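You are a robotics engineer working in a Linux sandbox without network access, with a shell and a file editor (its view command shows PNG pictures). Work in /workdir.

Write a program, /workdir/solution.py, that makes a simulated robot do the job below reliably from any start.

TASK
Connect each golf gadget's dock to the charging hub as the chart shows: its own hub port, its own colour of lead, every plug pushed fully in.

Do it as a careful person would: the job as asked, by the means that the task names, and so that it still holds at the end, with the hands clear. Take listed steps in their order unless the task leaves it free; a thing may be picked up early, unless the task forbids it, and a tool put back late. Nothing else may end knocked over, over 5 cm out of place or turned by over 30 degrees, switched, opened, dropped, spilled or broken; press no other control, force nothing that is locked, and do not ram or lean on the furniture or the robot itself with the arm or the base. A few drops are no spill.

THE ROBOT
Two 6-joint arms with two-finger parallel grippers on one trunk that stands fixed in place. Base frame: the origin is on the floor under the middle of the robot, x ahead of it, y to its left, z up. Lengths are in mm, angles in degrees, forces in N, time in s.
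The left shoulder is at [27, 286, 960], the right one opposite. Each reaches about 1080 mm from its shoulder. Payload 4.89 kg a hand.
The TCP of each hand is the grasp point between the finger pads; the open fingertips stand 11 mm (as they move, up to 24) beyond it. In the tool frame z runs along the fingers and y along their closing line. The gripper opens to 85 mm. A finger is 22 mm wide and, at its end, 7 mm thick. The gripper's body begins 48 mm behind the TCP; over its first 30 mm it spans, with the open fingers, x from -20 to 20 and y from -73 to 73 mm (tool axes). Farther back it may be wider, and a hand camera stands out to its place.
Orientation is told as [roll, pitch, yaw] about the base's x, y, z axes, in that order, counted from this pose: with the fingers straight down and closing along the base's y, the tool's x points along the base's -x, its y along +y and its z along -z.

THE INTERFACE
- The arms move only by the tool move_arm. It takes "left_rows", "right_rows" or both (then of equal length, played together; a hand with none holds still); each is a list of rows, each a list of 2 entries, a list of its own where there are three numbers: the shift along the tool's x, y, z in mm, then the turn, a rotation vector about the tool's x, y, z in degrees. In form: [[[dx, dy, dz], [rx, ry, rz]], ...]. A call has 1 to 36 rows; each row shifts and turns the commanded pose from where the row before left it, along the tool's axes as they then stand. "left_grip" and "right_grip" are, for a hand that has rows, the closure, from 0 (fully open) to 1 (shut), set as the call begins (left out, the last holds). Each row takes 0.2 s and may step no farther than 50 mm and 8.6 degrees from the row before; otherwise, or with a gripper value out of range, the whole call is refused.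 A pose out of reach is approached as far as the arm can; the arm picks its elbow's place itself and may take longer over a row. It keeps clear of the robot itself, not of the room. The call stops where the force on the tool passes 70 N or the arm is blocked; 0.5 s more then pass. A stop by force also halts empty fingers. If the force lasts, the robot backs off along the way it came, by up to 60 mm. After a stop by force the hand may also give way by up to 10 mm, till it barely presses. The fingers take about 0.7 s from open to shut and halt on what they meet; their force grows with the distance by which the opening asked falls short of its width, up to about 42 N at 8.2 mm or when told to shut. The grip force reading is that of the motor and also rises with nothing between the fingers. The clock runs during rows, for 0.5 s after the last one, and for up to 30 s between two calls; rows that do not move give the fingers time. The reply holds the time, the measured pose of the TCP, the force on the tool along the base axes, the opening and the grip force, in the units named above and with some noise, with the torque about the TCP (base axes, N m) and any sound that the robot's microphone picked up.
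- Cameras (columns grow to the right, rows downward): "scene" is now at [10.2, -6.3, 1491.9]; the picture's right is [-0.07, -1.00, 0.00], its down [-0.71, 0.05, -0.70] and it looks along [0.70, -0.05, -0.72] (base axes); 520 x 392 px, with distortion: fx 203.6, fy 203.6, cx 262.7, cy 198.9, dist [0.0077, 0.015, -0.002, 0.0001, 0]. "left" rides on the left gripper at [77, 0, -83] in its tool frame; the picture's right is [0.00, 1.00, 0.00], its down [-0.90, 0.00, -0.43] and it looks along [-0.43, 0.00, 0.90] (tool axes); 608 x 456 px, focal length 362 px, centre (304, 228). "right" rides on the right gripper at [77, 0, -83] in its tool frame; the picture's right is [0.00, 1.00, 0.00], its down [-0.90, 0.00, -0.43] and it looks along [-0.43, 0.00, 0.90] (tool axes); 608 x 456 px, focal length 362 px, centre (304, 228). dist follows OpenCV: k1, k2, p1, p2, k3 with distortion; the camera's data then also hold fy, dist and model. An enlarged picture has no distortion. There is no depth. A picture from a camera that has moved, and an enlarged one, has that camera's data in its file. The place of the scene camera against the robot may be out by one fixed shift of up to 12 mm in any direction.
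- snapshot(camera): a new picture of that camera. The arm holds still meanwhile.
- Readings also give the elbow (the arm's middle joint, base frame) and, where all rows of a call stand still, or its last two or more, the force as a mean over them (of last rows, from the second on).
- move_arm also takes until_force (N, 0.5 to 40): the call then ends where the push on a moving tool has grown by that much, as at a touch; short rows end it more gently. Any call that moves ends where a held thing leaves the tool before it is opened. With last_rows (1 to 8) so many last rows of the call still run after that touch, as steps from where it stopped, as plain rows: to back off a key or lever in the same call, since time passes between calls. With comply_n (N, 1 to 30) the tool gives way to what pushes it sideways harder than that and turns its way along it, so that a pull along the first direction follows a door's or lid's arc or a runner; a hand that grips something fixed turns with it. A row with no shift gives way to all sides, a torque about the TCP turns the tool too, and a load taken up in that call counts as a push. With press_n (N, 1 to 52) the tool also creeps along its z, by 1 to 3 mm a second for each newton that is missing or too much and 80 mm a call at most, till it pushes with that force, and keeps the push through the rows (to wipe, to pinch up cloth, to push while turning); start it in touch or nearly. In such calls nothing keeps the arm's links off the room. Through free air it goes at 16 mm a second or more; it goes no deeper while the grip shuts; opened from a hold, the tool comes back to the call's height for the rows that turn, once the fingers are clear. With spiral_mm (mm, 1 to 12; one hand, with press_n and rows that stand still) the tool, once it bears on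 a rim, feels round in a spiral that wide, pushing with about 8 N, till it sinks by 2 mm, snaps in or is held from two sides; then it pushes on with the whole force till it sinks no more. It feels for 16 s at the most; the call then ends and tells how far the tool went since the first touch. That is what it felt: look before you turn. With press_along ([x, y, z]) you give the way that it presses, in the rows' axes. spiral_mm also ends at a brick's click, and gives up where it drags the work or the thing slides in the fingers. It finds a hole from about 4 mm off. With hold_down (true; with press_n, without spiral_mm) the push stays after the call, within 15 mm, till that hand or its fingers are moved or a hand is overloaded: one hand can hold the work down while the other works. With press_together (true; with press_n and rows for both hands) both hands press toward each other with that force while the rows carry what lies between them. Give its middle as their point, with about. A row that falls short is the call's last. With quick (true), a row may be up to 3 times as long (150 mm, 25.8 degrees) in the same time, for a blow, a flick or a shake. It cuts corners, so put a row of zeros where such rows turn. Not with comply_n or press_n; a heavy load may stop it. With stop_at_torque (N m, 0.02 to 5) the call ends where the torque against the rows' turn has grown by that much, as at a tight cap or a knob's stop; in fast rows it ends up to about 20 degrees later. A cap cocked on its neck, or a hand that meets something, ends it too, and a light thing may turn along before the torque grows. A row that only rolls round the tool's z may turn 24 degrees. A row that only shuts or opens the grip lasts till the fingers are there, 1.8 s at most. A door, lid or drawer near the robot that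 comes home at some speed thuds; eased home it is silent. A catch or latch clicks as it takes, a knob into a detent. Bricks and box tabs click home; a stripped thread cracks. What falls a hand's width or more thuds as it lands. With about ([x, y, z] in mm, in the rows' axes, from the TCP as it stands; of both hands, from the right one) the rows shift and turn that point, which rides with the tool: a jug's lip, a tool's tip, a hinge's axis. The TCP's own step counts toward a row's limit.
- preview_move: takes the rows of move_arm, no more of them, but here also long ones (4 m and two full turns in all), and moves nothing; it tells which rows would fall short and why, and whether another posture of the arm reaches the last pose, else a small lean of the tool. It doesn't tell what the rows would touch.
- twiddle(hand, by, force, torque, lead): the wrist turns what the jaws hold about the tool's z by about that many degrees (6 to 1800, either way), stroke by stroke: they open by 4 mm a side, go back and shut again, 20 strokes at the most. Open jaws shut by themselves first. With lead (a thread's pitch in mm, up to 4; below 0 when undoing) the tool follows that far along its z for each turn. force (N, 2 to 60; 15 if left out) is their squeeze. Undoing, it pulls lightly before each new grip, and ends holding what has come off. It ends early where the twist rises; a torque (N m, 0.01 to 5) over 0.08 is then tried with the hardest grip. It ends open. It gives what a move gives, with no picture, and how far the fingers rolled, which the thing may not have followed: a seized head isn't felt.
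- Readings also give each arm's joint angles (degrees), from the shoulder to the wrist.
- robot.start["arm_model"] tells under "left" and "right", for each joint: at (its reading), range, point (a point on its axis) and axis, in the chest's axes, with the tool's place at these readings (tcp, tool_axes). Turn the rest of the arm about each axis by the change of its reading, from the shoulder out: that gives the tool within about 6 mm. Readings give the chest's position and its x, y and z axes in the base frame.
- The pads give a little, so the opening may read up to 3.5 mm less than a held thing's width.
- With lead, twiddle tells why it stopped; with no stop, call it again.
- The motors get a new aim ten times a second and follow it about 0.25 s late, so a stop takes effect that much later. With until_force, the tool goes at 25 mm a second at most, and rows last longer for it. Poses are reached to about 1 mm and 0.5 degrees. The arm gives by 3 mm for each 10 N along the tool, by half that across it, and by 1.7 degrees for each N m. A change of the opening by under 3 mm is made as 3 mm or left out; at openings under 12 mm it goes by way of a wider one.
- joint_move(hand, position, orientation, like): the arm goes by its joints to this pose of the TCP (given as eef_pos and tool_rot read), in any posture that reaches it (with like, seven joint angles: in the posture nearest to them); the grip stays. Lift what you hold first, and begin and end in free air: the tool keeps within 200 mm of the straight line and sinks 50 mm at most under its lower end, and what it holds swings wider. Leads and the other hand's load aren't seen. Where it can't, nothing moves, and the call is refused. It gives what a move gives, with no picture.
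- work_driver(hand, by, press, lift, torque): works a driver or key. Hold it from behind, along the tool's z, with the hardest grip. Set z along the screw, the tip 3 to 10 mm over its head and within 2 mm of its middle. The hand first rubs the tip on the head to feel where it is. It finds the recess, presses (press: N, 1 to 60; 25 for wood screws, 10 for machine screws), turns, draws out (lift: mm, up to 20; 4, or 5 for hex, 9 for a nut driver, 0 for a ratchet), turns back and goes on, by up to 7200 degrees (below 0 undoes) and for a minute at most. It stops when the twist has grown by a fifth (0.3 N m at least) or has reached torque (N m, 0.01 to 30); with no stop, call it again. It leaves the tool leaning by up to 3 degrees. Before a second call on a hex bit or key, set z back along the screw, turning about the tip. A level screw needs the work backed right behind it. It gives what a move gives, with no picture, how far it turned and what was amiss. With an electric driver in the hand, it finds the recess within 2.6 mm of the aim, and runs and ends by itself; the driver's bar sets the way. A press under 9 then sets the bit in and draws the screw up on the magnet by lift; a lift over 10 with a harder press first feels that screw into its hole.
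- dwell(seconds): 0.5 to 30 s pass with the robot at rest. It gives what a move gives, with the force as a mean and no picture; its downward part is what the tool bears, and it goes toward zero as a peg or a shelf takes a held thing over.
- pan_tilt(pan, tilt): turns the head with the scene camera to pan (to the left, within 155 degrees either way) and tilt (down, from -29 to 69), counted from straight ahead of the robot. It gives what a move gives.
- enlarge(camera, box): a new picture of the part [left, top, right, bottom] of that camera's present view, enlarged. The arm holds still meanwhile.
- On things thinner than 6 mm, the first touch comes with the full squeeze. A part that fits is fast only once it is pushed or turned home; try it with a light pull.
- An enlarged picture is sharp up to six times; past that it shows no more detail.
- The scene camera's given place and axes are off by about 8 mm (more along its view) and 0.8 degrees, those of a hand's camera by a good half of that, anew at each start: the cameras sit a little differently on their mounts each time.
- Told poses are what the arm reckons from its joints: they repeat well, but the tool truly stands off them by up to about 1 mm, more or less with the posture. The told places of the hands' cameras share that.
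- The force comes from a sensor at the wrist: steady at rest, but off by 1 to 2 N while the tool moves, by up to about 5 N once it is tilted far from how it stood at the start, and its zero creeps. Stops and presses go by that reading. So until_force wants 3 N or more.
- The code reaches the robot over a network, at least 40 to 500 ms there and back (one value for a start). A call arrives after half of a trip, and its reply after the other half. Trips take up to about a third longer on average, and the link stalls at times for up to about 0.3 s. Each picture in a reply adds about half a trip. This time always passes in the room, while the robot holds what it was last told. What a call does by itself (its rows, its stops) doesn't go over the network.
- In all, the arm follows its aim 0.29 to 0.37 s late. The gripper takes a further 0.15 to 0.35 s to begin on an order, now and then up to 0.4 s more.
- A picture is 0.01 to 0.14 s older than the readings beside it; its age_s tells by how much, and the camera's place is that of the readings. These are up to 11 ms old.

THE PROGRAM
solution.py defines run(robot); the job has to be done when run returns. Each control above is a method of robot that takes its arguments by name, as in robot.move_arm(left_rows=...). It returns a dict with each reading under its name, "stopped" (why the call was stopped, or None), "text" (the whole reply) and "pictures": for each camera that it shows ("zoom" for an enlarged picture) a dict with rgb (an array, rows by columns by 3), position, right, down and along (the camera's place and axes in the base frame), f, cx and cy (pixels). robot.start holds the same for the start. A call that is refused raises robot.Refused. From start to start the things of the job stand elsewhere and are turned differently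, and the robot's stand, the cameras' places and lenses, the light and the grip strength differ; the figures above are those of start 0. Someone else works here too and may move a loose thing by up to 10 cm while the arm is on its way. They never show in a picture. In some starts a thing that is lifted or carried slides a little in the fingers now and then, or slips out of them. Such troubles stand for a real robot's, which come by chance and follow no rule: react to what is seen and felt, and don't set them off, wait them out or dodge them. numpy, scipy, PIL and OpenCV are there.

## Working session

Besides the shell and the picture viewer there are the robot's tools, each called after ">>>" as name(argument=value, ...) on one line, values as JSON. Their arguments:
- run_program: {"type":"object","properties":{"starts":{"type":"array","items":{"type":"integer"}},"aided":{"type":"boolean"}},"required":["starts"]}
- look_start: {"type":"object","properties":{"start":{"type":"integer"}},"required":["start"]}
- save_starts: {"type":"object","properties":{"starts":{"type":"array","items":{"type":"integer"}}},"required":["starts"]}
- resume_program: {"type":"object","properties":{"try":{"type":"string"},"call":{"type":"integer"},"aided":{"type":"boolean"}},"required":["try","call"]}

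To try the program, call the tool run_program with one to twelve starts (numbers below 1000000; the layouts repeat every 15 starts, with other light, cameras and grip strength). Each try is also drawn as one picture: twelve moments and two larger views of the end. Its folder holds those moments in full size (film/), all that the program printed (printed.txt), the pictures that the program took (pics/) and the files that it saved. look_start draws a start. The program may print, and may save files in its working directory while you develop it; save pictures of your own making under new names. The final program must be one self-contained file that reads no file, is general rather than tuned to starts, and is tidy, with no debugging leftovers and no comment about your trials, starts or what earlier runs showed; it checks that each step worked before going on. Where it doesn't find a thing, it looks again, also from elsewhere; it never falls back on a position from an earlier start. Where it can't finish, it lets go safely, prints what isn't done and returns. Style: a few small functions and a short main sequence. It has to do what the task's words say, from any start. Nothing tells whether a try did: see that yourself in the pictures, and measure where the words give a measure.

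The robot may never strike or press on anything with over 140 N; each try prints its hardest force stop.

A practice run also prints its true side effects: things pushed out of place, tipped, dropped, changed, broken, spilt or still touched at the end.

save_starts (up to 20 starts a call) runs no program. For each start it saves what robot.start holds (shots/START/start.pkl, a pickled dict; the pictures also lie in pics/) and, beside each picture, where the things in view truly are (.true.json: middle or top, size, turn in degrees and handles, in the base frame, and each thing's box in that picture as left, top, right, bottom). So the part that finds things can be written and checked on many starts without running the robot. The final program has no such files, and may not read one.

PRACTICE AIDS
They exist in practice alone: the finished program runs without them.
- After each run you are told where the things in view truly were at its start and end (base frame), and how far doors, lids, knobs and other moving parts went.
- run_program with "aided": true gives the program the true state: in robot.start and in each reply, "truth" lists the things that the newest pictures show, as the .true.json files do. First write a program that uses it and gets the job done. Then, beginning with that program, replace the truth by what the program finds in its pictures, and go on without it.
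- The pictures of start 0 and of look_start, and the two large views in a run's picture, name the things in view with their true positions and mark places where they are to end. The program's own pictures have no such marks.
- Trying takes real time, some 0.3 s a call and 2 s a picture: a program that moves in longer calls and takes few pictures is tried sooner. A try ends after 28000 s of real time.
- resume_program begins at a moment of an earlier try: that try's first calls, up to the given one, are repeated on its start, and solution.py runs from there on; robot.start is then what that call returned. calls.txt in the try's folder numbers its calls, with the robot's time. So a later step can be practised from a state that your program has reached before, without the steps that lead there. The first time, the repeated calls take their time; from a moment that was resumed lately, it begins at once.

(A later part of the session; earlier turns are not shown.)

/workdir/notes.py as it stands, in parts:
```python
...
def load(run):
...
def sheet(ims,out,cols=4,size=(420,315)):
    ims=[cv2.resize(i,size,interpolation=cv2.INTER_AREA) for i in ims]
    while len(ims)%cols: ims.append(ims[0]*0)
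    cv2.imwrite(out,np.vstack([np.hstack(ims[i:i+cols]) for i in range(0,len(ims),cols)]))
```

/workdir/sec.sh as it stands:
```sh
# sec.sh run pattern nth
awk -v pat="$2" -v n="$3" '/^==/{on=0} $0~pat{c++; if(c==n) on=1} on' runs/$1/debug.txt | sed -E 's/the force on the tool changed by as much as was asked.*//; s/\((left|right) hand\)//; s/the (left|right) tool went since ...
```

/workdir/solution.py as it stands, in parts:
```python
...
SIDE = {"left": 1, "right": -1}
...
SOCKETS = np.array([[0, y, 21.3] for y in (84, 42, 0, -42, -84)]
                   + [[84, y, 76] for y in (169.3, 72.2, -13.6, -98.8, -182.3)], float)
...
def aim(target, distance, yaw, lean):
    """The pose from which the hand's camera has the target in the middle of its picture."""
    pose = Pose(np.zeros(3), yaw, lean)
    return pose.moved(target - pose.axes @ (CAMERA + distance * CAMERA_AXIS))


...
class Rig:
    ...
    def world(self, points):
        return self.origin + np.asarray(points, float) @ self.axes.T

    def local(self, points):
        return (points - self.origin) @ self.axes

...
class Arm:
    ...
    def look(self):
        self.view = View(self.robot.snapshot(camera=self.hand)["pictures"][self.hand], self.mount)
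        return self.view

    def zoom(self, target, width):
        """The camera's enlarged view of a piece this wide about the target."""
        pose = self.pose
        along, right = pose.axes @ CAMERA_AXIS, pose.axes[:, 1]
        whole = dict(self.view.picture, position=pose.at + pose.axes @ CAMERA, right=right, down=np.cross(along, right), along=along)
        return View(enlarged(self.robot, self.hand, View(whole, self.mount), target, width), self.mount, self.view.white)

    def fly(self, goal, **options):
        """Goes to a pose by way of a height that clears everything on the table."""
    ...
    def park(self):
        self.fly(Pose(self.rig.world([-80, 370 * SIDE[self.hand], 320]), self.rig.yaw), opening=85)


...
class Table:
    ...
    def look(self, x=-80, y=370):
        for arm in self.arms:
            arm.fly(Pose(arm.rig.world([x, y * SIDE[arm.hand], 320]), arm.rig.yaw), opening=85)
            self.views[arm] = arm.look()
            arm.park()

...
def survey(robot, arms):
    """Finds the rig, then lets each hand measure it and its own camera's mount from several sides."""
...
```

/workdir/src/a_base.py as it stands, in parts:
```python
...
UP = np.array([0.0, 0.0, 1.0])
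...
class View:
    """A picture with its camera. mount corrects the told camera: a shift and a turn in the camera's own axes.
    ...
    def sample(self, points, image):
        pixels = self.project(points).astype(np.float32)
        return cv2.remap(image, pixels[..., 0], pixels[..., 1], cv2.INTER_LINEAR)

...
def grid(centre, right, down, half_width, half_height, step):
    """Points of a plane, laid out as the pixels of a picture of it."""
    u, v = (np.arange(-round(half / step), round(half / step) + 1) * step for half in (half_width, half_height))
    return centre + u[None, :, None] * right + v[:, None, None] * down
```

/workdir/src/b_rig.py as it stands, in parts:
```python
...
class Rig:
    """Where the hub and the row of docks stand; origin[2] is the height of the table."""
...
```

>>> resume_program(try="011_start0", call=158)

```text
start 0: the program ran to its end; ended at 702 s after 99 calls; force stops 0; side effects: dock lead yellow a is still touched; picture: runs/012_start0/film.png
truly, at the start (base frame, mm): red lead middle [758.0, 269.0, 742.0]; red plug middle [657.0, 326.0, 746.0], turned -108.0 degrees; red plug middle [643.0, 281.0, 746.0], turned -108.0 degrees; green lead middle [854.0, -318.0, 744.0]; green plug middle [737.0, -331.0, 746.0], turned -71.0 degrees; green plug middle [739.0, -369.0, 746.0], turned -70.0 degrees; blue lead middle [862.0, 345.0, 743.0]; blue plug middle [754.0, 404.0, 746.0], turned -108.0 degrees; blue plug middle [740.0, 360.0, 746.0], turned -108.0 degrees; purple lead middle [853.0, -251.0, 743.0]; purple plug middle [735.0, -220.0, 746.0], turned -94.0 degrees; purple plug middle [731.0, -267.0, 746.0], turned -94.0 degrees; yellow lead middle [911.0, -439.0, 743.0]; yellow plug middle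 [802.0, -495.0, 746.0], turned -74.0 degrees
truly, at the end (base frame, mm): red lead middle [663.0, 145.0, 766.0]; red plug middle [724.0, 44.0, 762.0], turned 89.0 degrees; red plug middle [810.0, 213.0, 816.0], turned 90.0 degrees; green lead middle [854.0, -318.0, 744.0]; green plug middle [738.0, -330.0, 746.0], turned -74.0 degrees; green plug middle [739.0, -370.0, 746.0], turned -70.0 degrees; blue lead middle [862.0, 345.0, 743.0]; blue plug middle [754.0, 404.0, 746.0], turned -108.0 degrees; blue plug middle [740.0, 360.0, 746.0], turned -108.0 degrees; purple lead middle [853.0, -251.0, 743.0]; purple plug middle [735.0, -220.0, 746.0], turned -94.0 degrees; yellow lead middle [653.0, -97.0, 762.0]; yellow plug middle [792.0, -137.0, 814.0], turned 90.0 degrees; charging chart middle [1134.0, 78.0, 935.0], turned -79.0 degrees
```

```bash
cd /workdir && grep -E "^==|force=|press_n|real" runs/012_start0/debug.txt | sed -E 's/the force on the tool changed by as much as was asked.*//; s/\((left|right) hand\)//; s/the (left|right) tool went since the first touch/went/' | cut -c1-230
```

```text
== press 0 0 0
  #2 t=510 r 16 l_force=6 [792.5, -138.7, 835.5] [0.0, -26.9, -0.2] F [2.0, 1.1, -1.1] w 12.8 STOP ["row 11 : 
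  #3 t=512 r 6 press_n=18 [795.3, -138.7, 835.8] [-0.2, -26.0, -0.3] F [-17.8, -2.7, 1.3] w 12.8  
  #4 t=514 r 6 press_n=30 [800.0, -138.7, 836.5] [-0.3, -25.4, -0.1] F [-27.6, -3.9, 2.2] w 12.8  ['heard: snap']
== rows 0 0 0
  #9 t=523 r 16 l_force=6 [790.0, -139.1, 835.4] [0.0, -26.9, 0.1] F [1.1, 1.0, -1.1] w 12.8 STOP ["row 9 : 
  #10 t=526 r 16 l_force=18 [795.4, -138.6, 835.8] [-0.3, -26.4, 0.0] F [0.3, 1.0, -2.1] w 12.8 STOP ["row 11 : 
  #11 t=529 r 12 l_force=30 [799.9, -138.6, 836.2] [0.0, -25.7, -0.1] F [-28.5, -3.8, 4.0] w 12.8  ['heard: snap']
== press 1.5 0 0
  #17 t=540 r 17 l_force=6 [792.4, -138.5, 835.5] [0.0, -26.7, -0.7] F [-0.1, -1.1, -0.4] w 12.8 STOP ["row 12 : 
  #18 t=542 r 6 press_n=18 [794.9, -138.2, 836.1] [-0.3, -26.1, -0.8] F [-15.2, -4.3, 1.7] w 12.8  
  #19 t=544 r 6 press_n=30 [800.1, -138.5, 836.5] [-0.4, -25.4, -0.4] F [-28.9, -6.1, 4.4] w 12.8  ['heard: snap']
== press 0 1.5 0
  #24 t=554 r 16 l_force=6 [791.7, -138.7, 835.8] [-0.1, -26.6, -0.3] F [2.4, 1.2, -3.4] w 12.8 STOP ["row 10 : 
  #25 t=556 r 6 press_n=18 [795.2, -138.9, 836.1] [-0.1, -25.9, -0.1] F [-16.8, -2.4, -0.6] w 12.8  
  #26 t=558 r 6 press_n=30 [800.2, -138.9, 836.6] [-0.2, -25.5, 0.1] F [-28.2, -3.7, -2.5] w 12.8  ['heard: snap']
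== press 0 -1.5 0
  #31 t=568 r 16 l_force=6 [791.4, -138.9, 834.8] [0.0, -27.0, -0.2] F [0.8, 1.5, 0.6] w 12.8 STOP ["row 9 : 
  #32 t=570 r 6 press_n=18 [795.3, -138.5, 835.5] [-0.3, -26.2, -0.2] F [-17.7, -2.1, 4.0] w 12.8  
  #33 t=572 r 6 press_n=30 [799.8, -138.7, 836.0] [-0.4, -25.6, 0.0] F [-28.2, -3.2, 5.1] w 12.8  ['heard: snap']
== press 0 0 3
  #40 t=584 r 16 l_force=6 [791.7, -139.0, 833.4] [0.3, -29.6, -0.4] F [2.6, 1.8, -1.2] w 12.8 STOP ["row 11 : 
  #41 t=586 r 6 press_n=18 [793.7, -138.6, 833.9] [-0.1, -28.9, -0.3] F [-17.0, -0.1, -0.4] w 12.8  
  #42 t=588 r 6 press_n=30 [795.1, -138.4, 834.1] [-0.2, -28.5, -0.4] F [-29.0, -3.3, 2.6] w 12.8  
  #43 t=590 r 6 press_n=42 [799.3, -138.5, 834.7] [-0.4, -27.7, -0.1] F [-38.5, -4.3, 3.6] w 12.8  ['heard: snap']
== press 0 0 -3
  #48 t=600 r 16 l_force=6 [791.8, -138.8, 837.5] [-0.2, -24.1, -0.2] F [1.3, 1.1, 1.7] w 12.8 STOP ["row 9 : 
  #49 t=602 r 6 press_n=18 [797.3, -138.4, 837.7] [0.0, -23.0, -0.6] F [-17.2, -2.0, 3.9] w 12.8  
  #50 t=604 r 6 press_n=30 [801.5, -138.7, 837.9] [-0.1, -22.8, -0.3] F [-29.4, -3.9, 4.8] w 12.8  ['heard: snap']
== rows 1.5 0 0
  #55 t=613 r 16 l_force=6 [792.5, -138.3, 835.8] [-0.4, -27.0, -0.4] F [1.7, -1.4, 0.0] w 12.8 STOP ["row 11 : 
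  #56 t=616 r 14 l_force=18 [795.9, -138.6, 835.8] [-0.1, -26.7, -0.3] F [0.5, -1.9, -1.9] w 12.8 STOP ["row 10 : 
  #57 t=619 r 11 l_force=30 [800.6, -138.4, 835.9] [-0.3, -26.3, -0.2] F [-0.7, -4.1, 0.1] w 12.8 STOP ['heard: snap', "row 11 : 
== rows 0 1.5 0
  #62 t=629 r 16 l_force=6 [793.5, -138.8, 836.6] [-0.4, -26.4, 0.3] F [-0.1, 1.7, -1.5] w 12.8 STOP ["row 12 : 
  #63 t=631 r 13 l_force=18 [796.5, -139.0, 836.4] [-0.2, -26.3, 0.1] F [-0.4, 1.2, -1.7] w 12.8 STOP ["row 9 : 
  #64 t=634 r 11 l_force=30 [800.7, -138.9, 836.7] [0.0, -26.1, -0.1] F [-26.0, -5.3, -1.8] w 12.8  ['heard: snap']
== rows 0 -1.5 0
  #69 t=644 r 17 l_force=6 [791.6, -139.0, 833.9] [0.0, -26.6, -0.1] F [0.5, 1.2, -0.1] w 12.8 STOP ["row 11 : 
  #70 t=647 r 15 l_force=18 [796.4, -138.6, 835.5] [-0.1, -27.2, -0.1] F [0.0, 1.2, 0.6] w 12.8 STOP ["row 11 : 
  #71 t=650 r 11 l_force=30 [800.8, -138.5, 836.0] [-0.2, -26.3, -0.3] F [-24.6, -1.3, 8.1] w 12.8  ['heard: snap']
== press 3 0 0
  #77 t=661 r 16 l_force=6 [791.1, -135.1, 835.1] [-0.1, -26.8, -0.2] F [0.6, 1.2, -1.1] w 12.8 STOP ["row 11 : 
  #78 t=663 r 6 press_n=18 [791.4, -135.1, 835.5] [-0.2, -25.9, -0.2] F [-18.0, -0.4, 1.4] w 12.8  
  #79 t=665 r 6 press_n=30 [791.6, -135.0, 836.0] [-0.3, -25.5, -0.2] F [-27.2, -1.0, 2.5] w 12.8  
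  #80 t=667 r 6 press_n=42 [792.5, -134.8, 836.0] [-0.5, -24.8, -0.2] F [-40.2, -4.2, 4.1] w 12.8  
== press 0 3 0
  #85 t=676 r 17 l_force=6 [792.5, -138.6, 837.8] [0.1, -26.6, 0.1] F [0.6, 1.4, -0.9] w 12.8 STOP ["row 12 : 
  #86 t=678 r 6 press_n=18 [796.8, -138.6, 836.6] [-0.3, -25.5, 0.1] F [-15.5, -1.5, -3.7] w 12.8  
  #87 t=680 r 6 press_n=30 [801.9, -138.8, 836.6] [-0.3, -25.4, 0.2] F [-27.1, -2.8, -2.5] w 12.8  ['heard: snap']
== press 0 -3 0
  #94 t=692 r 16 l_force=6 [792.2, -138.5, 833.2] [-0.4, -26.6, -0.3] F [0.4, 1.4, -1.1] w 12.8 STOP ["row 12 : 
  #95 t=694 r 6 press_n=18 [792.5, -138.4, 833.6] [-0.5, -25.8, -0.3] F [-17.9, -0.3, 3.8] w 12.8  
  #96 t=696 r 6 press_n=30 [792.7, -138.5, 834.1] [-0.6, -25.4, -0.2] F [-31.1, -3.7, 5.2] w 12.8  
  #97 t=698 r 6 press_n=42 [793.7, -138.5, 834.0] [-0.6, -25.0, -0.1] F [-40.0, -4.1, 6.1] w 12.8  
real 291.4 cpu 1.8
```

```bash
cd /workdir && cat t_ch.py | head -30; ls runs/005_start* runs/006_start* -d; python3 - <<'EOF'
import pickle,glob,cv2,numpy as np
ims=[]
for d in sorted(glob.glob('runs/00[56]_start*'),key=lambda s:int(s.split('start')[1])):
    L=pickle.load(open(d+'/log.pkl','rb'))
    if not ims: print(type(L), len(L), [type(x) for x in L], [ (x.keys() if isinstance(x,dict) else None) for x in L][:2])
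    p=L[2]
    ims.append(p['rgb'][...,::-1]); 
print(ims[0].shape, p['f'])
ims=[cv2.resize(i,(416,314)) for i in ims]
while len(ims)%4: ims.append(ims[0]*0)
cv2.imwrite('v/charts.png',np.vstack([np.hstack(ims[i:i+4]) for i in range(0,len(ims),4)]))
EOF
```

```text
import pickle,glob,cv2,numpy as np
ims=[]
for i in (0,1,7,13):
    L=pickle.load(open(glob.glob(f'runs/00[56]_start{i}/log.pkl')[0],'rb'))
    ims.append(L[2]['rgb'][...,::-1]); print(L[2]['rgb'].shape,L[2]['f'])
cv2.imwrite('v/ch.png',np.vstack([np.hstack(ims[:2]),np.hstack(ims[2:])]))
runs/005_start1
runs/005_start10
runs/005_start11
runs/005_start12
runs/005_start2
runs/005_start3
runs/005_start4
runs/005_start5
runs/005_start6
runs/005_start7
runs/005_start8
runs/005_start9
runs/006_start0
runs/006_start13
runs/006_start14
<class 'list'> 6 [<class 'dict'>, <class 'dict'>, <class 'dict'>, <class 'dict'>, <class 'dict'>, <class 'dict'>] [dict_keys(['position', 'right', 'down', 'along', 'f', 'cx', 'cy', 'fy', 'dist', 'model', 'age_s', 'rgb']), dict_keys(['position', 'right', 'down', 'along', 'f', 'cx', 'cy', 'age_s', 'rgb'])]
(392, 520, 3) 741.5
```

View /workdir/v/charts.png

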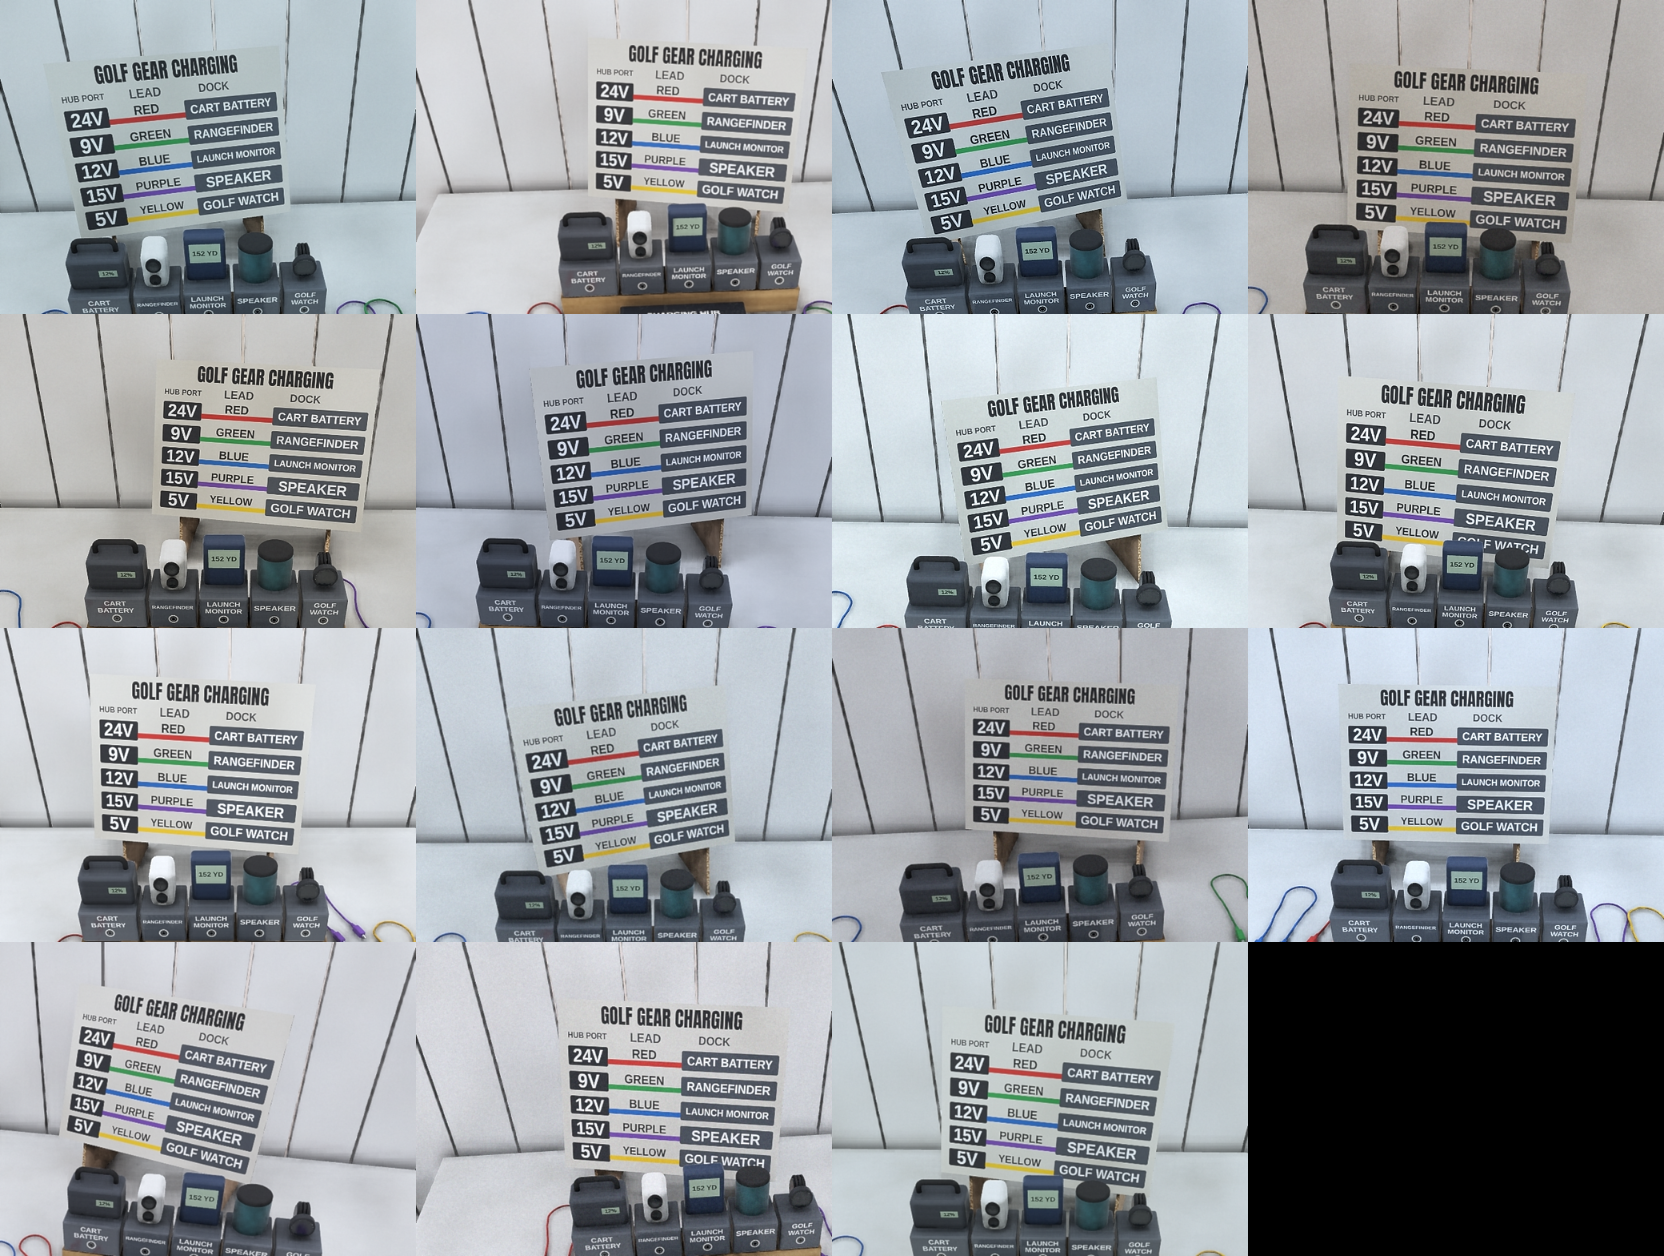

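```bash
cd /workdir && python3 - <<'EOF'
import cv2,numpy as np,glob
fs=sorted(glob.glob('runs/011_start0/pics/0[0-4]*_left.png')+glob.glob('runs/011_start0/pics/0[0-4]*_right.png'))
print(fs)
ims=[cv2.resize(cv2.imread(f),(456,342)) for f in fs[2:14]]
cv2.imwrite('v/surv.png',np.vstack([np.hstack(ims[i:i+4]) for i in range(0,len(ims),4)]))
EOF
python3 - <<'EOF'
import json,glob
for s in range(15):
    try:
        t=json.load(open(glob.glob(f'/workdir/shots/{s}/pics/*scene.true.json')[0]))
        th=t['things'] if isinstance(t,dict) else t
        print(s,[(x['name'],x.get('centre'),x.get('size'),x.get('yaw')) for x in th if 'chart' in x['name'] or 'hub' in x['name']])
    except Exception as e: print(s,e)
EOF
```

```text
['runs/011_start0/pics/000_left.png', 'runs/011_start0/pics/000_right.png', 'runs/011_start0/pics/007_left.png', 'runs/011_start0/pics/009_left.png', 'runs/011_start0/pics/012_left.png', 'runs/011_start0/pics/014_left.png', 'runs/011_start0/pics/018_left.png', 'runs/011_start0/pics/021_left.png', 'runs/011_start0/pics/025_right.png', 'runs/011_start0/pics/028_right.png', 'runs/011_start0/pics/030_right.png', 'runs/011_start0/pics/033_right.png', 'runs/011_start0/pics/035_right.png', 'runs/011_start0/pics/038_right.png', 'runs/011_start0/pics/041_left.png', 'runs/011_start0/pics/042_right.png', 'runs/011_start0/pics/043_left.png', 'runs/011_start0/pics/044_right.png']
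0 []
1 []
2 []
3 []
4 []
5 []
6 []
7 []
8 []
9 []
10 []
11 []
12 []
13 []
14 []
```

View /workdir/v/surv.png

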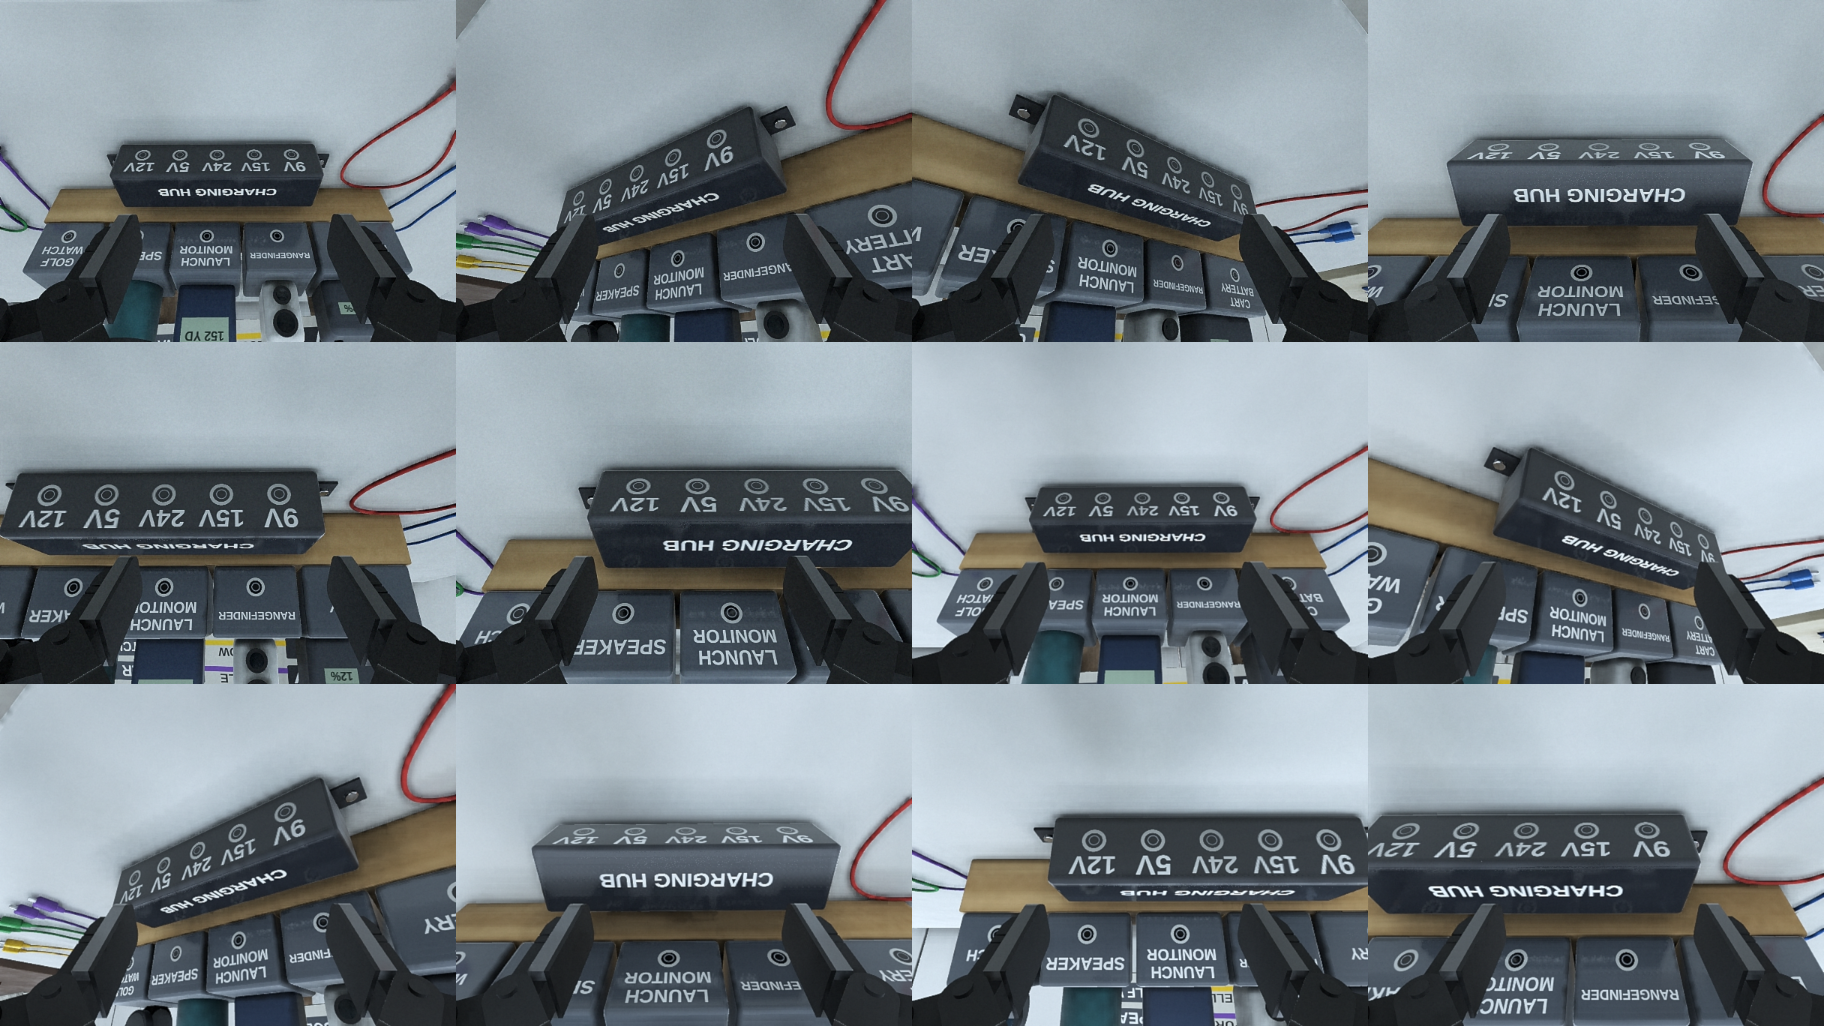

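```bash
cd /workdir && cat > e7.py <<'EOF'
def run(robot):
    arms = [Arm(robot, hand) for hand in SIDE]
    survey(robot, arms)
    out = {}
    def keep(v): return dict(pic={k: x for k, x in v.picture.items() if k != "rgb"}, png=cv2.imencode(".png", v.rgb)[1], at=v.at, axes=v.axes, white=v.white)
    for arm in arms:
        rig = arm.rig
        arm.fly(aim(rig.world([84, 0, 110]), 380, rig.yaw, 25))
        d = dict(rig=(rig.origin, rig.yaw, rig.local(rig.sockets) - SOCKETS), whole=keep(arm.look()))
        d["labels"] = [keep(arm.zoom(rig.world([x, y, z]), 260)) for x, y, z in ((0, 0, 35), (84, 115, 100), (84, -105, 100))]
        target = rig.world([350, 0, 270])
        arm.fly(aim(target, 480, rig.yaw, 28))
        d["chart"] = keep(arm.look())
        out[arm.hand] = d
        arm.park()
    _pk.dump(out, open("chart.pkl", "wb"))
EOF
cat src/[a-z]_*.py e7.py dbg.py > solution.py
```

```text
(no output)
```

>>> run_program(starts=[0,1,3,7,9,12,13,14], aided=true)

```text
start 0: the program ran to its end; ended at 105 s after 45 calls; force stops 0; side effects: none; picture: runs/013_start0/film.png
truly, at the start (base frame, mm): red lead middle [758.0, 269.0, 742.0]; red plug middle [657.0, 326.0, 746.0], turned -108.0 degrees; red plug middle [643.0, 281.0, 746.0], turned -108.0 degrees; green lead middle [854.0, -318.0, 744.0]; green plug middle [737.0, -331.0, 746.0], turned -71.0 degrees; green plug middle [739.0, -369.0, 746.0], turned -70.0 degrees; blue lead middle [862.0, 345.0, 743.0]; blue plug middle [754.0, 404.0, 746.0], turned -108.0 degrees; blue plug middle [740.0, 360.0, 746.0], turned -108.0 degrees; purple lead middle [853.0, -251.0, 743.0]; purple plug middle [735.0, -220.0, 746.0], turned -94.0 degrees; purple plug middle [731.0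, -267.0, 746.0], turned -94.0 degrees; yellow lead middle [911.0, -439.0, 743.0]; yellow plug middle [802.0, -495.0, 746.0], turned -74.0 degrees
truly, at the end (base frame, mm): red lead middle [758.0, 269.0, 742.0]; red plug middle [657.0, 326.0, 746.0], turned -108.0 degrees; red plug middle [643.0, 281.0, 746.0], turned -108.0 degrees; green lead middle [854.0, -318.0, 744.0]; green plug middle [737.0, -331.0, 746.0], turned -71.0 degrees; green plug middle [739.0, -369.0, 746.0], turned -70.0 degrees; blue lead middle [862.0, 345.0, 743.0]; blue plug middle [754.0, 404.0, 746.0], turned -108.0 degrees; blue plug middle [740.0, 360.0, 746.0], turned -108.0 degrees; purple lead middle [853.0, -251.0, 743.0]; purple plug middle [735.0, -220.0, 746.0], turned -94.0 degrees; purple plug middle [731.0, -267.0, 746.0], turned -94.0 degrees; yellow lead middle [911.0, -439.0, 743.0]; yellow plug middle [789.0, -450.0, 746.0], turned -74.0 degrees; yellow plug middle [802.0, -495.0, 746.0], turned -74.0 degrees

start 1: the program ran to its end; ended at 113 s after 45 calls; force stops 0; side effects: none; picture: runs/013_start1/film.png
truly, at the start (base frame, mm): red lead middle [850.0, 181.0, 743.0]; red plug middle [743.0, 169.0, 746.0], turned -95.0 degrees; red plug middle [739.0, 122.0, 746.0], turned -95.0 degrees; green lead middle [804.0, -345.0, 743.0]; green plug middle [691.0, -392.0, 746.0], turned -56.0 degrees; green plug middle [717.0, -431.0, 746.0], turned -56.0 degrees; blue lead middle [831.0, 315.0, 743.0]; blue plug middle [714.0, 279.0, 746.0], turned -62.0 degrees; blue plug middle [736.0, 238.0, 746.0], turned -62.0 degrees; purple lead middle [817.0, -320.0, 745.0]; purple plug middle [702.0, -273.0, 746.0], turned -96.0 degrees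; purple plug middle [697.0, -320.0, 746.0], turned -96.0 degrees; yellow lead middle [884.0, -521.0, 743.0]; yellow plug middle [762.0, -504.0, 746.0], turned -87.0 degrees; yellow plug middle [765.0, -551.0, 746.0], turned -87.0 degrees
truly, at the end (base frame, mm): red lead middle [850.0, 181.0, 743.0]; red plug middle [743.0, 169.0, 746.0], turned -95.0 degrees; green lead middle [804.0, -345.0, 743.0]; green plug middle [691.0, -392.0, 746.0], turned -56.0 degrees; green plug middle [717.0, -431.0, 746.0], turned -56.0 degrees; blue lead middle [831.0, 315.0, 743.0]; blue plug middle [714.0, 279.0, 746.0], turned -62.0 degrees; purple lead middle [817.0, -320.0, 745.0]; purple plug middle [702.0, -273.0, 746.0], turned -96.0 degrees; purple plug middle [697.0, -320.0, 746.0], turned -96.0 degrees; yellow lead middle [884.0, -521.0, 743.0]; yellow plug middle [762.0, -504.0, 746.0], turned -87.0 degrees; yellow plug middle [765.0, -551.0, 746.0], turned -87.0 degrees

start 3: the program ran to its end; ended at 125 s after 45 calls; force stops 0; side effects: none; picture: runs/013_start3/film.png
truly, at the start (base frame, mm): red lead middle [768.0, 242.0, 743.0]; red plug middle [693.0, 308.0, 746.0], turned -120.0 degrees; red plug middle [669.0, 267.0, 746.0], turned -120.0 degrees; green lead middle [815.0, -319.0, 743.0]; green plug middle [693.0, -309.0, 746.0], turned -84.0 degrees; green plug middle [698.0, -356.0, 746.0], turned -84.0 degrees; blue lead middle [871.0, 402.0, 743.0]; blue plug middle [750.0, 423.0, 746.0], turned -89.0 degrees; blue plug middle [751.0, 376.0, 746.0], turned -89.0 degrees; purple lead middle [779.0, -191.0, 743.0]; purple plug middle [691.0, -104.0, 746.0], turned -120.0 degrees; purple plug middle [668.0,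 -145.0, 746.0], turned -120.0 degrees; yellow lead middle [974.0, -501.0, 743.0]; yellow plug middle [864.0, -449.0, 746.0], turned -104.0 degrees; yellow plug middle [852.0, -495.0, 746.0], turned -104.0 degrees
truly, at the end (base frame, mm): red lead middle [768.0, 242.0, 743.0]; red plug middle [693.0, 308.0, 746.0], turned -120.0 degrees; red plug middle [669.0, 267.0, 746.0], turned -120.0 degrees; green lead middle [815.0, -319.0, 743.0]; green plug middle [693.0, -309.0, 746.0], turned -84.0 degrees; green plug middle [698.0, -356.0, 746.0], turned -84.0 degrees; blue lead middle [871.0, 402.0, 743.0]; blue plug middle [750.0, 423.0, 746.0], turned -89.0 degrees; blue plug middle [751.0, 376.0, 746.0], turned -89.0 degrees; purple lead middle [779.0, -191.0, 743.0]; purple plug middle [691.0, -104.0, 746.0], turned -120.0 degrees; purple plug middle [668.0, -145.0, 746.0], turned -120.0 degrees; yellow lead middle [974.0, -501.0, 743.0]; yellow plug middle [864.0, -449.0, 746.0], turned -104.0 degrees; yellow plug middle [852.0, -495.0, 746.0], turned -104.0 degrees

start 7: the program ran to its end; ended at 112 s after 45 calls; force stops 0; side effects: none; picture: runs/013_start7/film.png
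truly, at the start (base frame, mm): red lead middle [807.0, 311.0, 743.0]; red plug middle [684.0, 314.0, 746.0], turned -80.0 degrees; red plug middle [692.0, 268.0, 746.0], turned -80.0 degrees; green lead middle [784.0, -305.0, 743.0]; green plug middle [665.0, -333.0, 746.0], turned -66.0 degrees; green plug middle [684.0, -376.0, 746.0], turned -66.0 degrees; blue lead middle [780.0, 456.0, 743.0]; blue plug middle [657.0, 453.0, 746.0], turned -78.0 degrees; blue plug middle [667.0, 407.0, 746.0], turned -78.0 degrees; purple lead middle [760.0, -58.0, 766.0]; purple plug middle [665.0, -113.0, 746.0], turned -57.0 degrees; purple plug middle [690.0, -152.0, 746.0], turned -57.0 degrees; yellow lead middle [858.0, -299.0, 744.0]; yellow plug middle [739.0, -326.0, 746.0], turned -67.0 degrees; yellow plug middle [758.0, -369.0, 746.0], turned -66.0 degrees
truly, at the end (base frame, mm): red lead middle [807.0, 311.0, 743.0]; green lead middle [784.0, -305.0, 743.0]; green plug middle [665.0, -333.0, 746.0], turned -66.0 degrees; green plug middle [684.0, -376.0, 746.0], turned -66.0 degrees; blue lead middle [780.0, 456.0, 743.0]; blue plug middle [657.0, 453.0, 746.0], turned -78.0 degrees; purple lead middle [760.0, -58.0, 766.0]; purple plug middle [665.0, -113.0, 746.0], turned -57.0 degrees; purple plug middle [690.0, -152.0, 746.0], turned -57.0 degrees; yellow lead middle [858.0, -299.0, 744.0]; yellow plug middle [739.0, -326.0, 746.0], turned -67.0 degrees; yellow plug middle [758.0, -369.0, 746.0], turned -66.0 degrees

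start 9: the program ran to its end; ended at 119 s after 45 calls; force stops 0; side effects: none; picture: runs/013_start9/film.png
truly, at the start (base frame, mm): red lead middle [782.0, 280.0, 743.0]; red plug middle [668.0, 246.0, 746.0], turned -70.0 degrees; red plug middle [685.0, 202.0, 746.0], turned -70.0 degrees; green lead middle [761.0, -206.0, 743.0]; green plug middle [649.0, -245.0, 746.0], turned -58.0 degrees; green plug middle [675.0, -285.0, 746.0], turned -58.0 degrees; blue lead middle [879.0, 408.0, 743.0]; blue plug middle [770.0, 464.0, 746.0], turned -106.0 degrees; blue plug middle [756.0, 419.0, 746.0], turned -106.0 degrees; purple lead middle [775.0, -205.0, 745.0]; purple plug middle [660.0, -152.0, 746.0], turned -84.0 degrees; purple plug middle [665.0, -199.0, 747.0], turned -84.0 degrees; yellow lead middle [881.0, -362.0, 743.0]; yellow plug middle [769.0, -411.0, 746.0], turned -55.0 degrees; yellow plug middle [796.0, -450.0, 746.0], turned -55.0 degrees
truly, at the end (base frame, mm): red lead middle [782.0, 280.0, 743.0]; red plug middle [668.0, 246.0, 746.0], turned -70.0 degrees; red plug middle [685.0, 202.0, 746.0], turned -70.0 degrees; green lead middle [761.0, -206.0, 743.0]; green plug middle [649.0, -245.0, 746.0], turned -58.0 degrees; green plug middle [675.0, -285.0, 746.0], turned -58.0 degrees; blue lead middle [879.0, 408.0, 743.0]; blue plug middle [770.0, 464.0, 746.0], turned -106.0 degrees; blue plug middle [756.0, 419.0, 746.0], turned -106.0 degrees; purple lead middle [775.0, -205.0, 745.0]; purple plug middle [660.0, -152.0, 746.0], turned -84.0 degrees; purple plug middle [665.0, -199.0, 747.0], turned -84.0 degrees; yellow lead middle [881.0, -362.0, 743.0]; yellow plug middle [769.0, -411.0,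 746.0], turned -55.0 degrees; yellow plug middle [796.0, -450.0, 746.0], turned -55.0 degrees

start 12: the program ran to its end; ended at 127 s after 45 calls; force stops 0; side effects: none; picture: runs/013_start12/film.png
truly, at the start (base frame, mm): red lead middle [850.0, 308.0, 743.0]; red plug middle [750.0, 262.0, 746.0], turned -74.0 degrees; red plug middle [764.0, 217.0, 746.0], turned -74.0 degrees; green lead middle [778.0, -277.0, 743.0]; green plug middle [665.0, -228.0, 746.0], turned -103.0 degrees; green plug middle [655.0, -274.0, 746.0], turned -103.0 degrees; blue lead middle [805.0, 408.0, 743.0]; blue plug middle [684.0, 426.0, 746.0], turned -88.0 degrees; blue plug middle [686.0, 379.0, 746.0], turned -88.0 degrees; purple lead middle [757.0, -166.0, 743.0]; purple plug middle [641.0, -128.0, 746.0], turned -67.0 degrees; purple plug middle [659.0, -171.0, 746.0], turned -67.0 degrees; yellow lead middle [828.0, -315.0, 743.0]; yellow plug middle [706.0, -312.0, 747.0], turned -78.0 degrees; yellow plug middle [713.0, -358.0, 746.0], turned -81.0 degrees
truly, at the end (base frame, mm): red lead middle [850.0, 308.0, 743.0]; green lead middle [778.0, -277.0, 743.0]; green plug middle [665.0, -228.0, 746.0], turned -103.0 degrees; green plug middle [655.0, -274.0, 746.0], turned -103.0 degrees; blue lead middle [805.0, 408.0, 743.0]; blue plug middle [686.0, 379.0, 746.0], turned -88.0 degrees; purple lead middle [757.0, -166.0, 743.0]; purple plug middle [641.0, -128.0, 746.0], turned -67.0 degrees; purple plug middle [659.0, -171.0, 746.0], turned -67.0 degrees; yellow lead middle [828.0, -315.0, 743.0]; yellow plug middle [706.0, -312.0, 747.0], turned -78.0 degrees; yellow plug middle [713.0, -358.0, 746.0], turned -81.0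 degrees

start 13: the program ran to its end; ended at 117 s after 45 calls; force stops 0; side effects: none; picture: runs/013_start13/film.png
truly, at the start (base frame, mm): red lead middle [1004.0, 215.0, 743.0]; red plug middle [885.0, 242.0, 746.0], turned -92.0 degrees; red plug middle [883.0, 195.0, 746.0], turned -92.0 degrees; green lead middle [775.0, -386.0, 743.0]; green plug middle [660.0, -344.0, 746.0], turned -99.0 degrees; green plug middle [653.0, -390.0, 746.0], turned -99.0 degrees; blue lead middle [809.0, 256.0, 743.0]; blue plug middle [698.0, 264.0, 746.0], turned -102.0 degrees; blue plug middle [688.0, 218.0, 746.0], turned -102.0 degrees; purple lead middle [963.0, -301.0, 743.0]; purple plug middle [839.0, -302.0, 746.0], turned -75.0 degrees; purple plug middle [851.0, -347.0, 746.0], turned -75.0 degrees; yellow lead middle [906.0, -606.0, 743.0]; yellow plug middle [794.0, -558.0, 746.0], turned -102.0 degrees; yellow plug middle [784.0, -604.0, 746.0], turned -102.0 degrees
truly, at the end (base frame, mm): red lead middle [1004.0, 215.0, 743.0]; red plug middle [885.0, 242.0, 746.0], turned -92.0 degrees; green lead middle [775.0, -386.0, 743.0]; green plug middle [660.0, -344.0, 746.0], turned -99.0 degrees; green plug middle [653.0, -390.0, 746.0], turned -99.0 degrees; blue lead middle [809.0, 256.0, 743.0]; blue plug middle [698.0, 264.0, 746.0], turned -102.0 degrees; blue plug middle [688.0, 218.0, 746.0], turned -102.0 degrees; purple lead middle [963.0, -301.0, 743.0]; purple plug middle [839.0, -302.0, 746.0], turned -75.0 degrees; purple plug middle [851.0, -347.0, 746.0], turned -75.0 degrees; yellow lead middle [906.0, -606.0, 743.0]; yellow plug middle [794.0, -558.0, 746.0], turned -102.0 degrees; yellow plug middle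 [784.0, -604.0, 746.0], turned -102.0 degrees

start 14: the program ran to its end; ended at 108 s after 45 calls; force stops 0; side effects: none; picture: runs/013_start14/film.png
truly, at the start (base frame, mm): red lead middle [818.0, 347.0, 743.0]; red plug middle [697.0, 381.0, 746.0], turned -85.0 degrees; red plug middle [702.0, 334.0, 746.0], turned -85.0 degrees; green lead middle [760.0, -359.0, 743.0]; green plug middle [650.0, -311.0, 746.0], turned -108.0 degrees; green plug middle [635.0, -356.0, 746.0], turned -108.0 degrees; blue lead middle [891.0, 430.0, 743.0]; blue plug middle [769.0, 431.0, 746.0], turned -80.0 degrees; blue plug middle [777.0, 385.0, 746.0], turned -80.0 degrees; purple lead middle [816.0, -83.0, 764.0]; purple plug middle [764.0, -138.0, 746.0], turned -82.0 degrees; purple plug middle [770.0, -184.0, 746.0], turned -82.0 degrees; yellow lead middle [858.0, -304.0, 743.0]; yellow plug middle [736.0, -294.0, 746.0], turned -84.0 degrees; yellow plug middle [741.0, -341.0, 746.0], turned -84.0 degrees
truly, at the end (base frame, mm): red lead middle [818.0, 347.0, 743.0]; red plug middle [697.0, 381.0, 746.0], turned -85.0 degrees; red plug middle [702.0, 334.0, 746.0], turned -85.0 degrees; green lead middle [760.0, -359.0, 743.0]; green plug middle [650.0, -311.0, 746.0], turned -108.0 degrees; green plug middle [635.0, -356.0, 746.0], turned -108.0 degrees; blue lead middle [891.0, 430.0, 743.0]; blue plug middle [769.0, 431.0, 746.0], turned -80.0 degrees; blue plug middle [777.0, 385.0, 746.0], turned -80.0 degrees; purple lead middle [816.0, -83.0, 764.0]; purple plug middle [764.0, -138.0, 746.0], turned -82.0 degrees; purple plug middle [770.0, -184.0, 746.0], turned -82.0 degrees; yellow lead middle [858.0, -304.0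, 743.0]; yellow plug middle [736.0, -294.0, 746.0], turned -84.0 degrees; yellow plug middle [741.0, -341.0, 746.0], turned -84.0 degrees
```

```bash
cd /workdir && cat > t_chart.py <<'EOF'
from notes import *
def mk(d):
    v=View(dict(d['pic'],rgb=cv2.imdecode(d['png'],1)),white=d['white']); v.at,v.axes=d['at'],d['axes']; return v
def cases():
    for f in sorted(glob.glob('runs/013_start*/chart.pkl'),key=lambda s:int(s.split('start')[1].split('/')[0])):
        for hand,d in pickle.load(open(f,'rb')).items():
            yield f[9:-10]+hand[0],Rig(*d['rig']),mk(d['whole']),[mk(x) for x in d['labels']],mk(d['chart'])
if __name__=='__main__':
    ims=[];lab=[]
    for name,rig,whole,labels,chart in cases():
        ims.append(chart.sample(grid(rig.world([350,0,210]),-rig.left,-UP,400,220,1.0),chart.rgb)[...,::-1])
        row=[]
        for i in range(10):
            v=labels[0 if i<5 else 1 if i<8 else 2]
            p=v.sample(grid(rig.sockets[i]+26*UP,-rig.left,-UP,24 if i<5 else 50,26,0.5),v.rgb)[...,::-1]
            row.append(cv2.copyMakeBorder(p,0,2,0,2,0))
        lab.append(np.hstack(row))
    sheet(ims,'v/c1.png',4,(450,248)); cv2.imwrite('v/c2.png',np.vstack(lab[::2]+lab[-1:]))
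EOF
python3 t_chart.py
```

```text
(no output)
```

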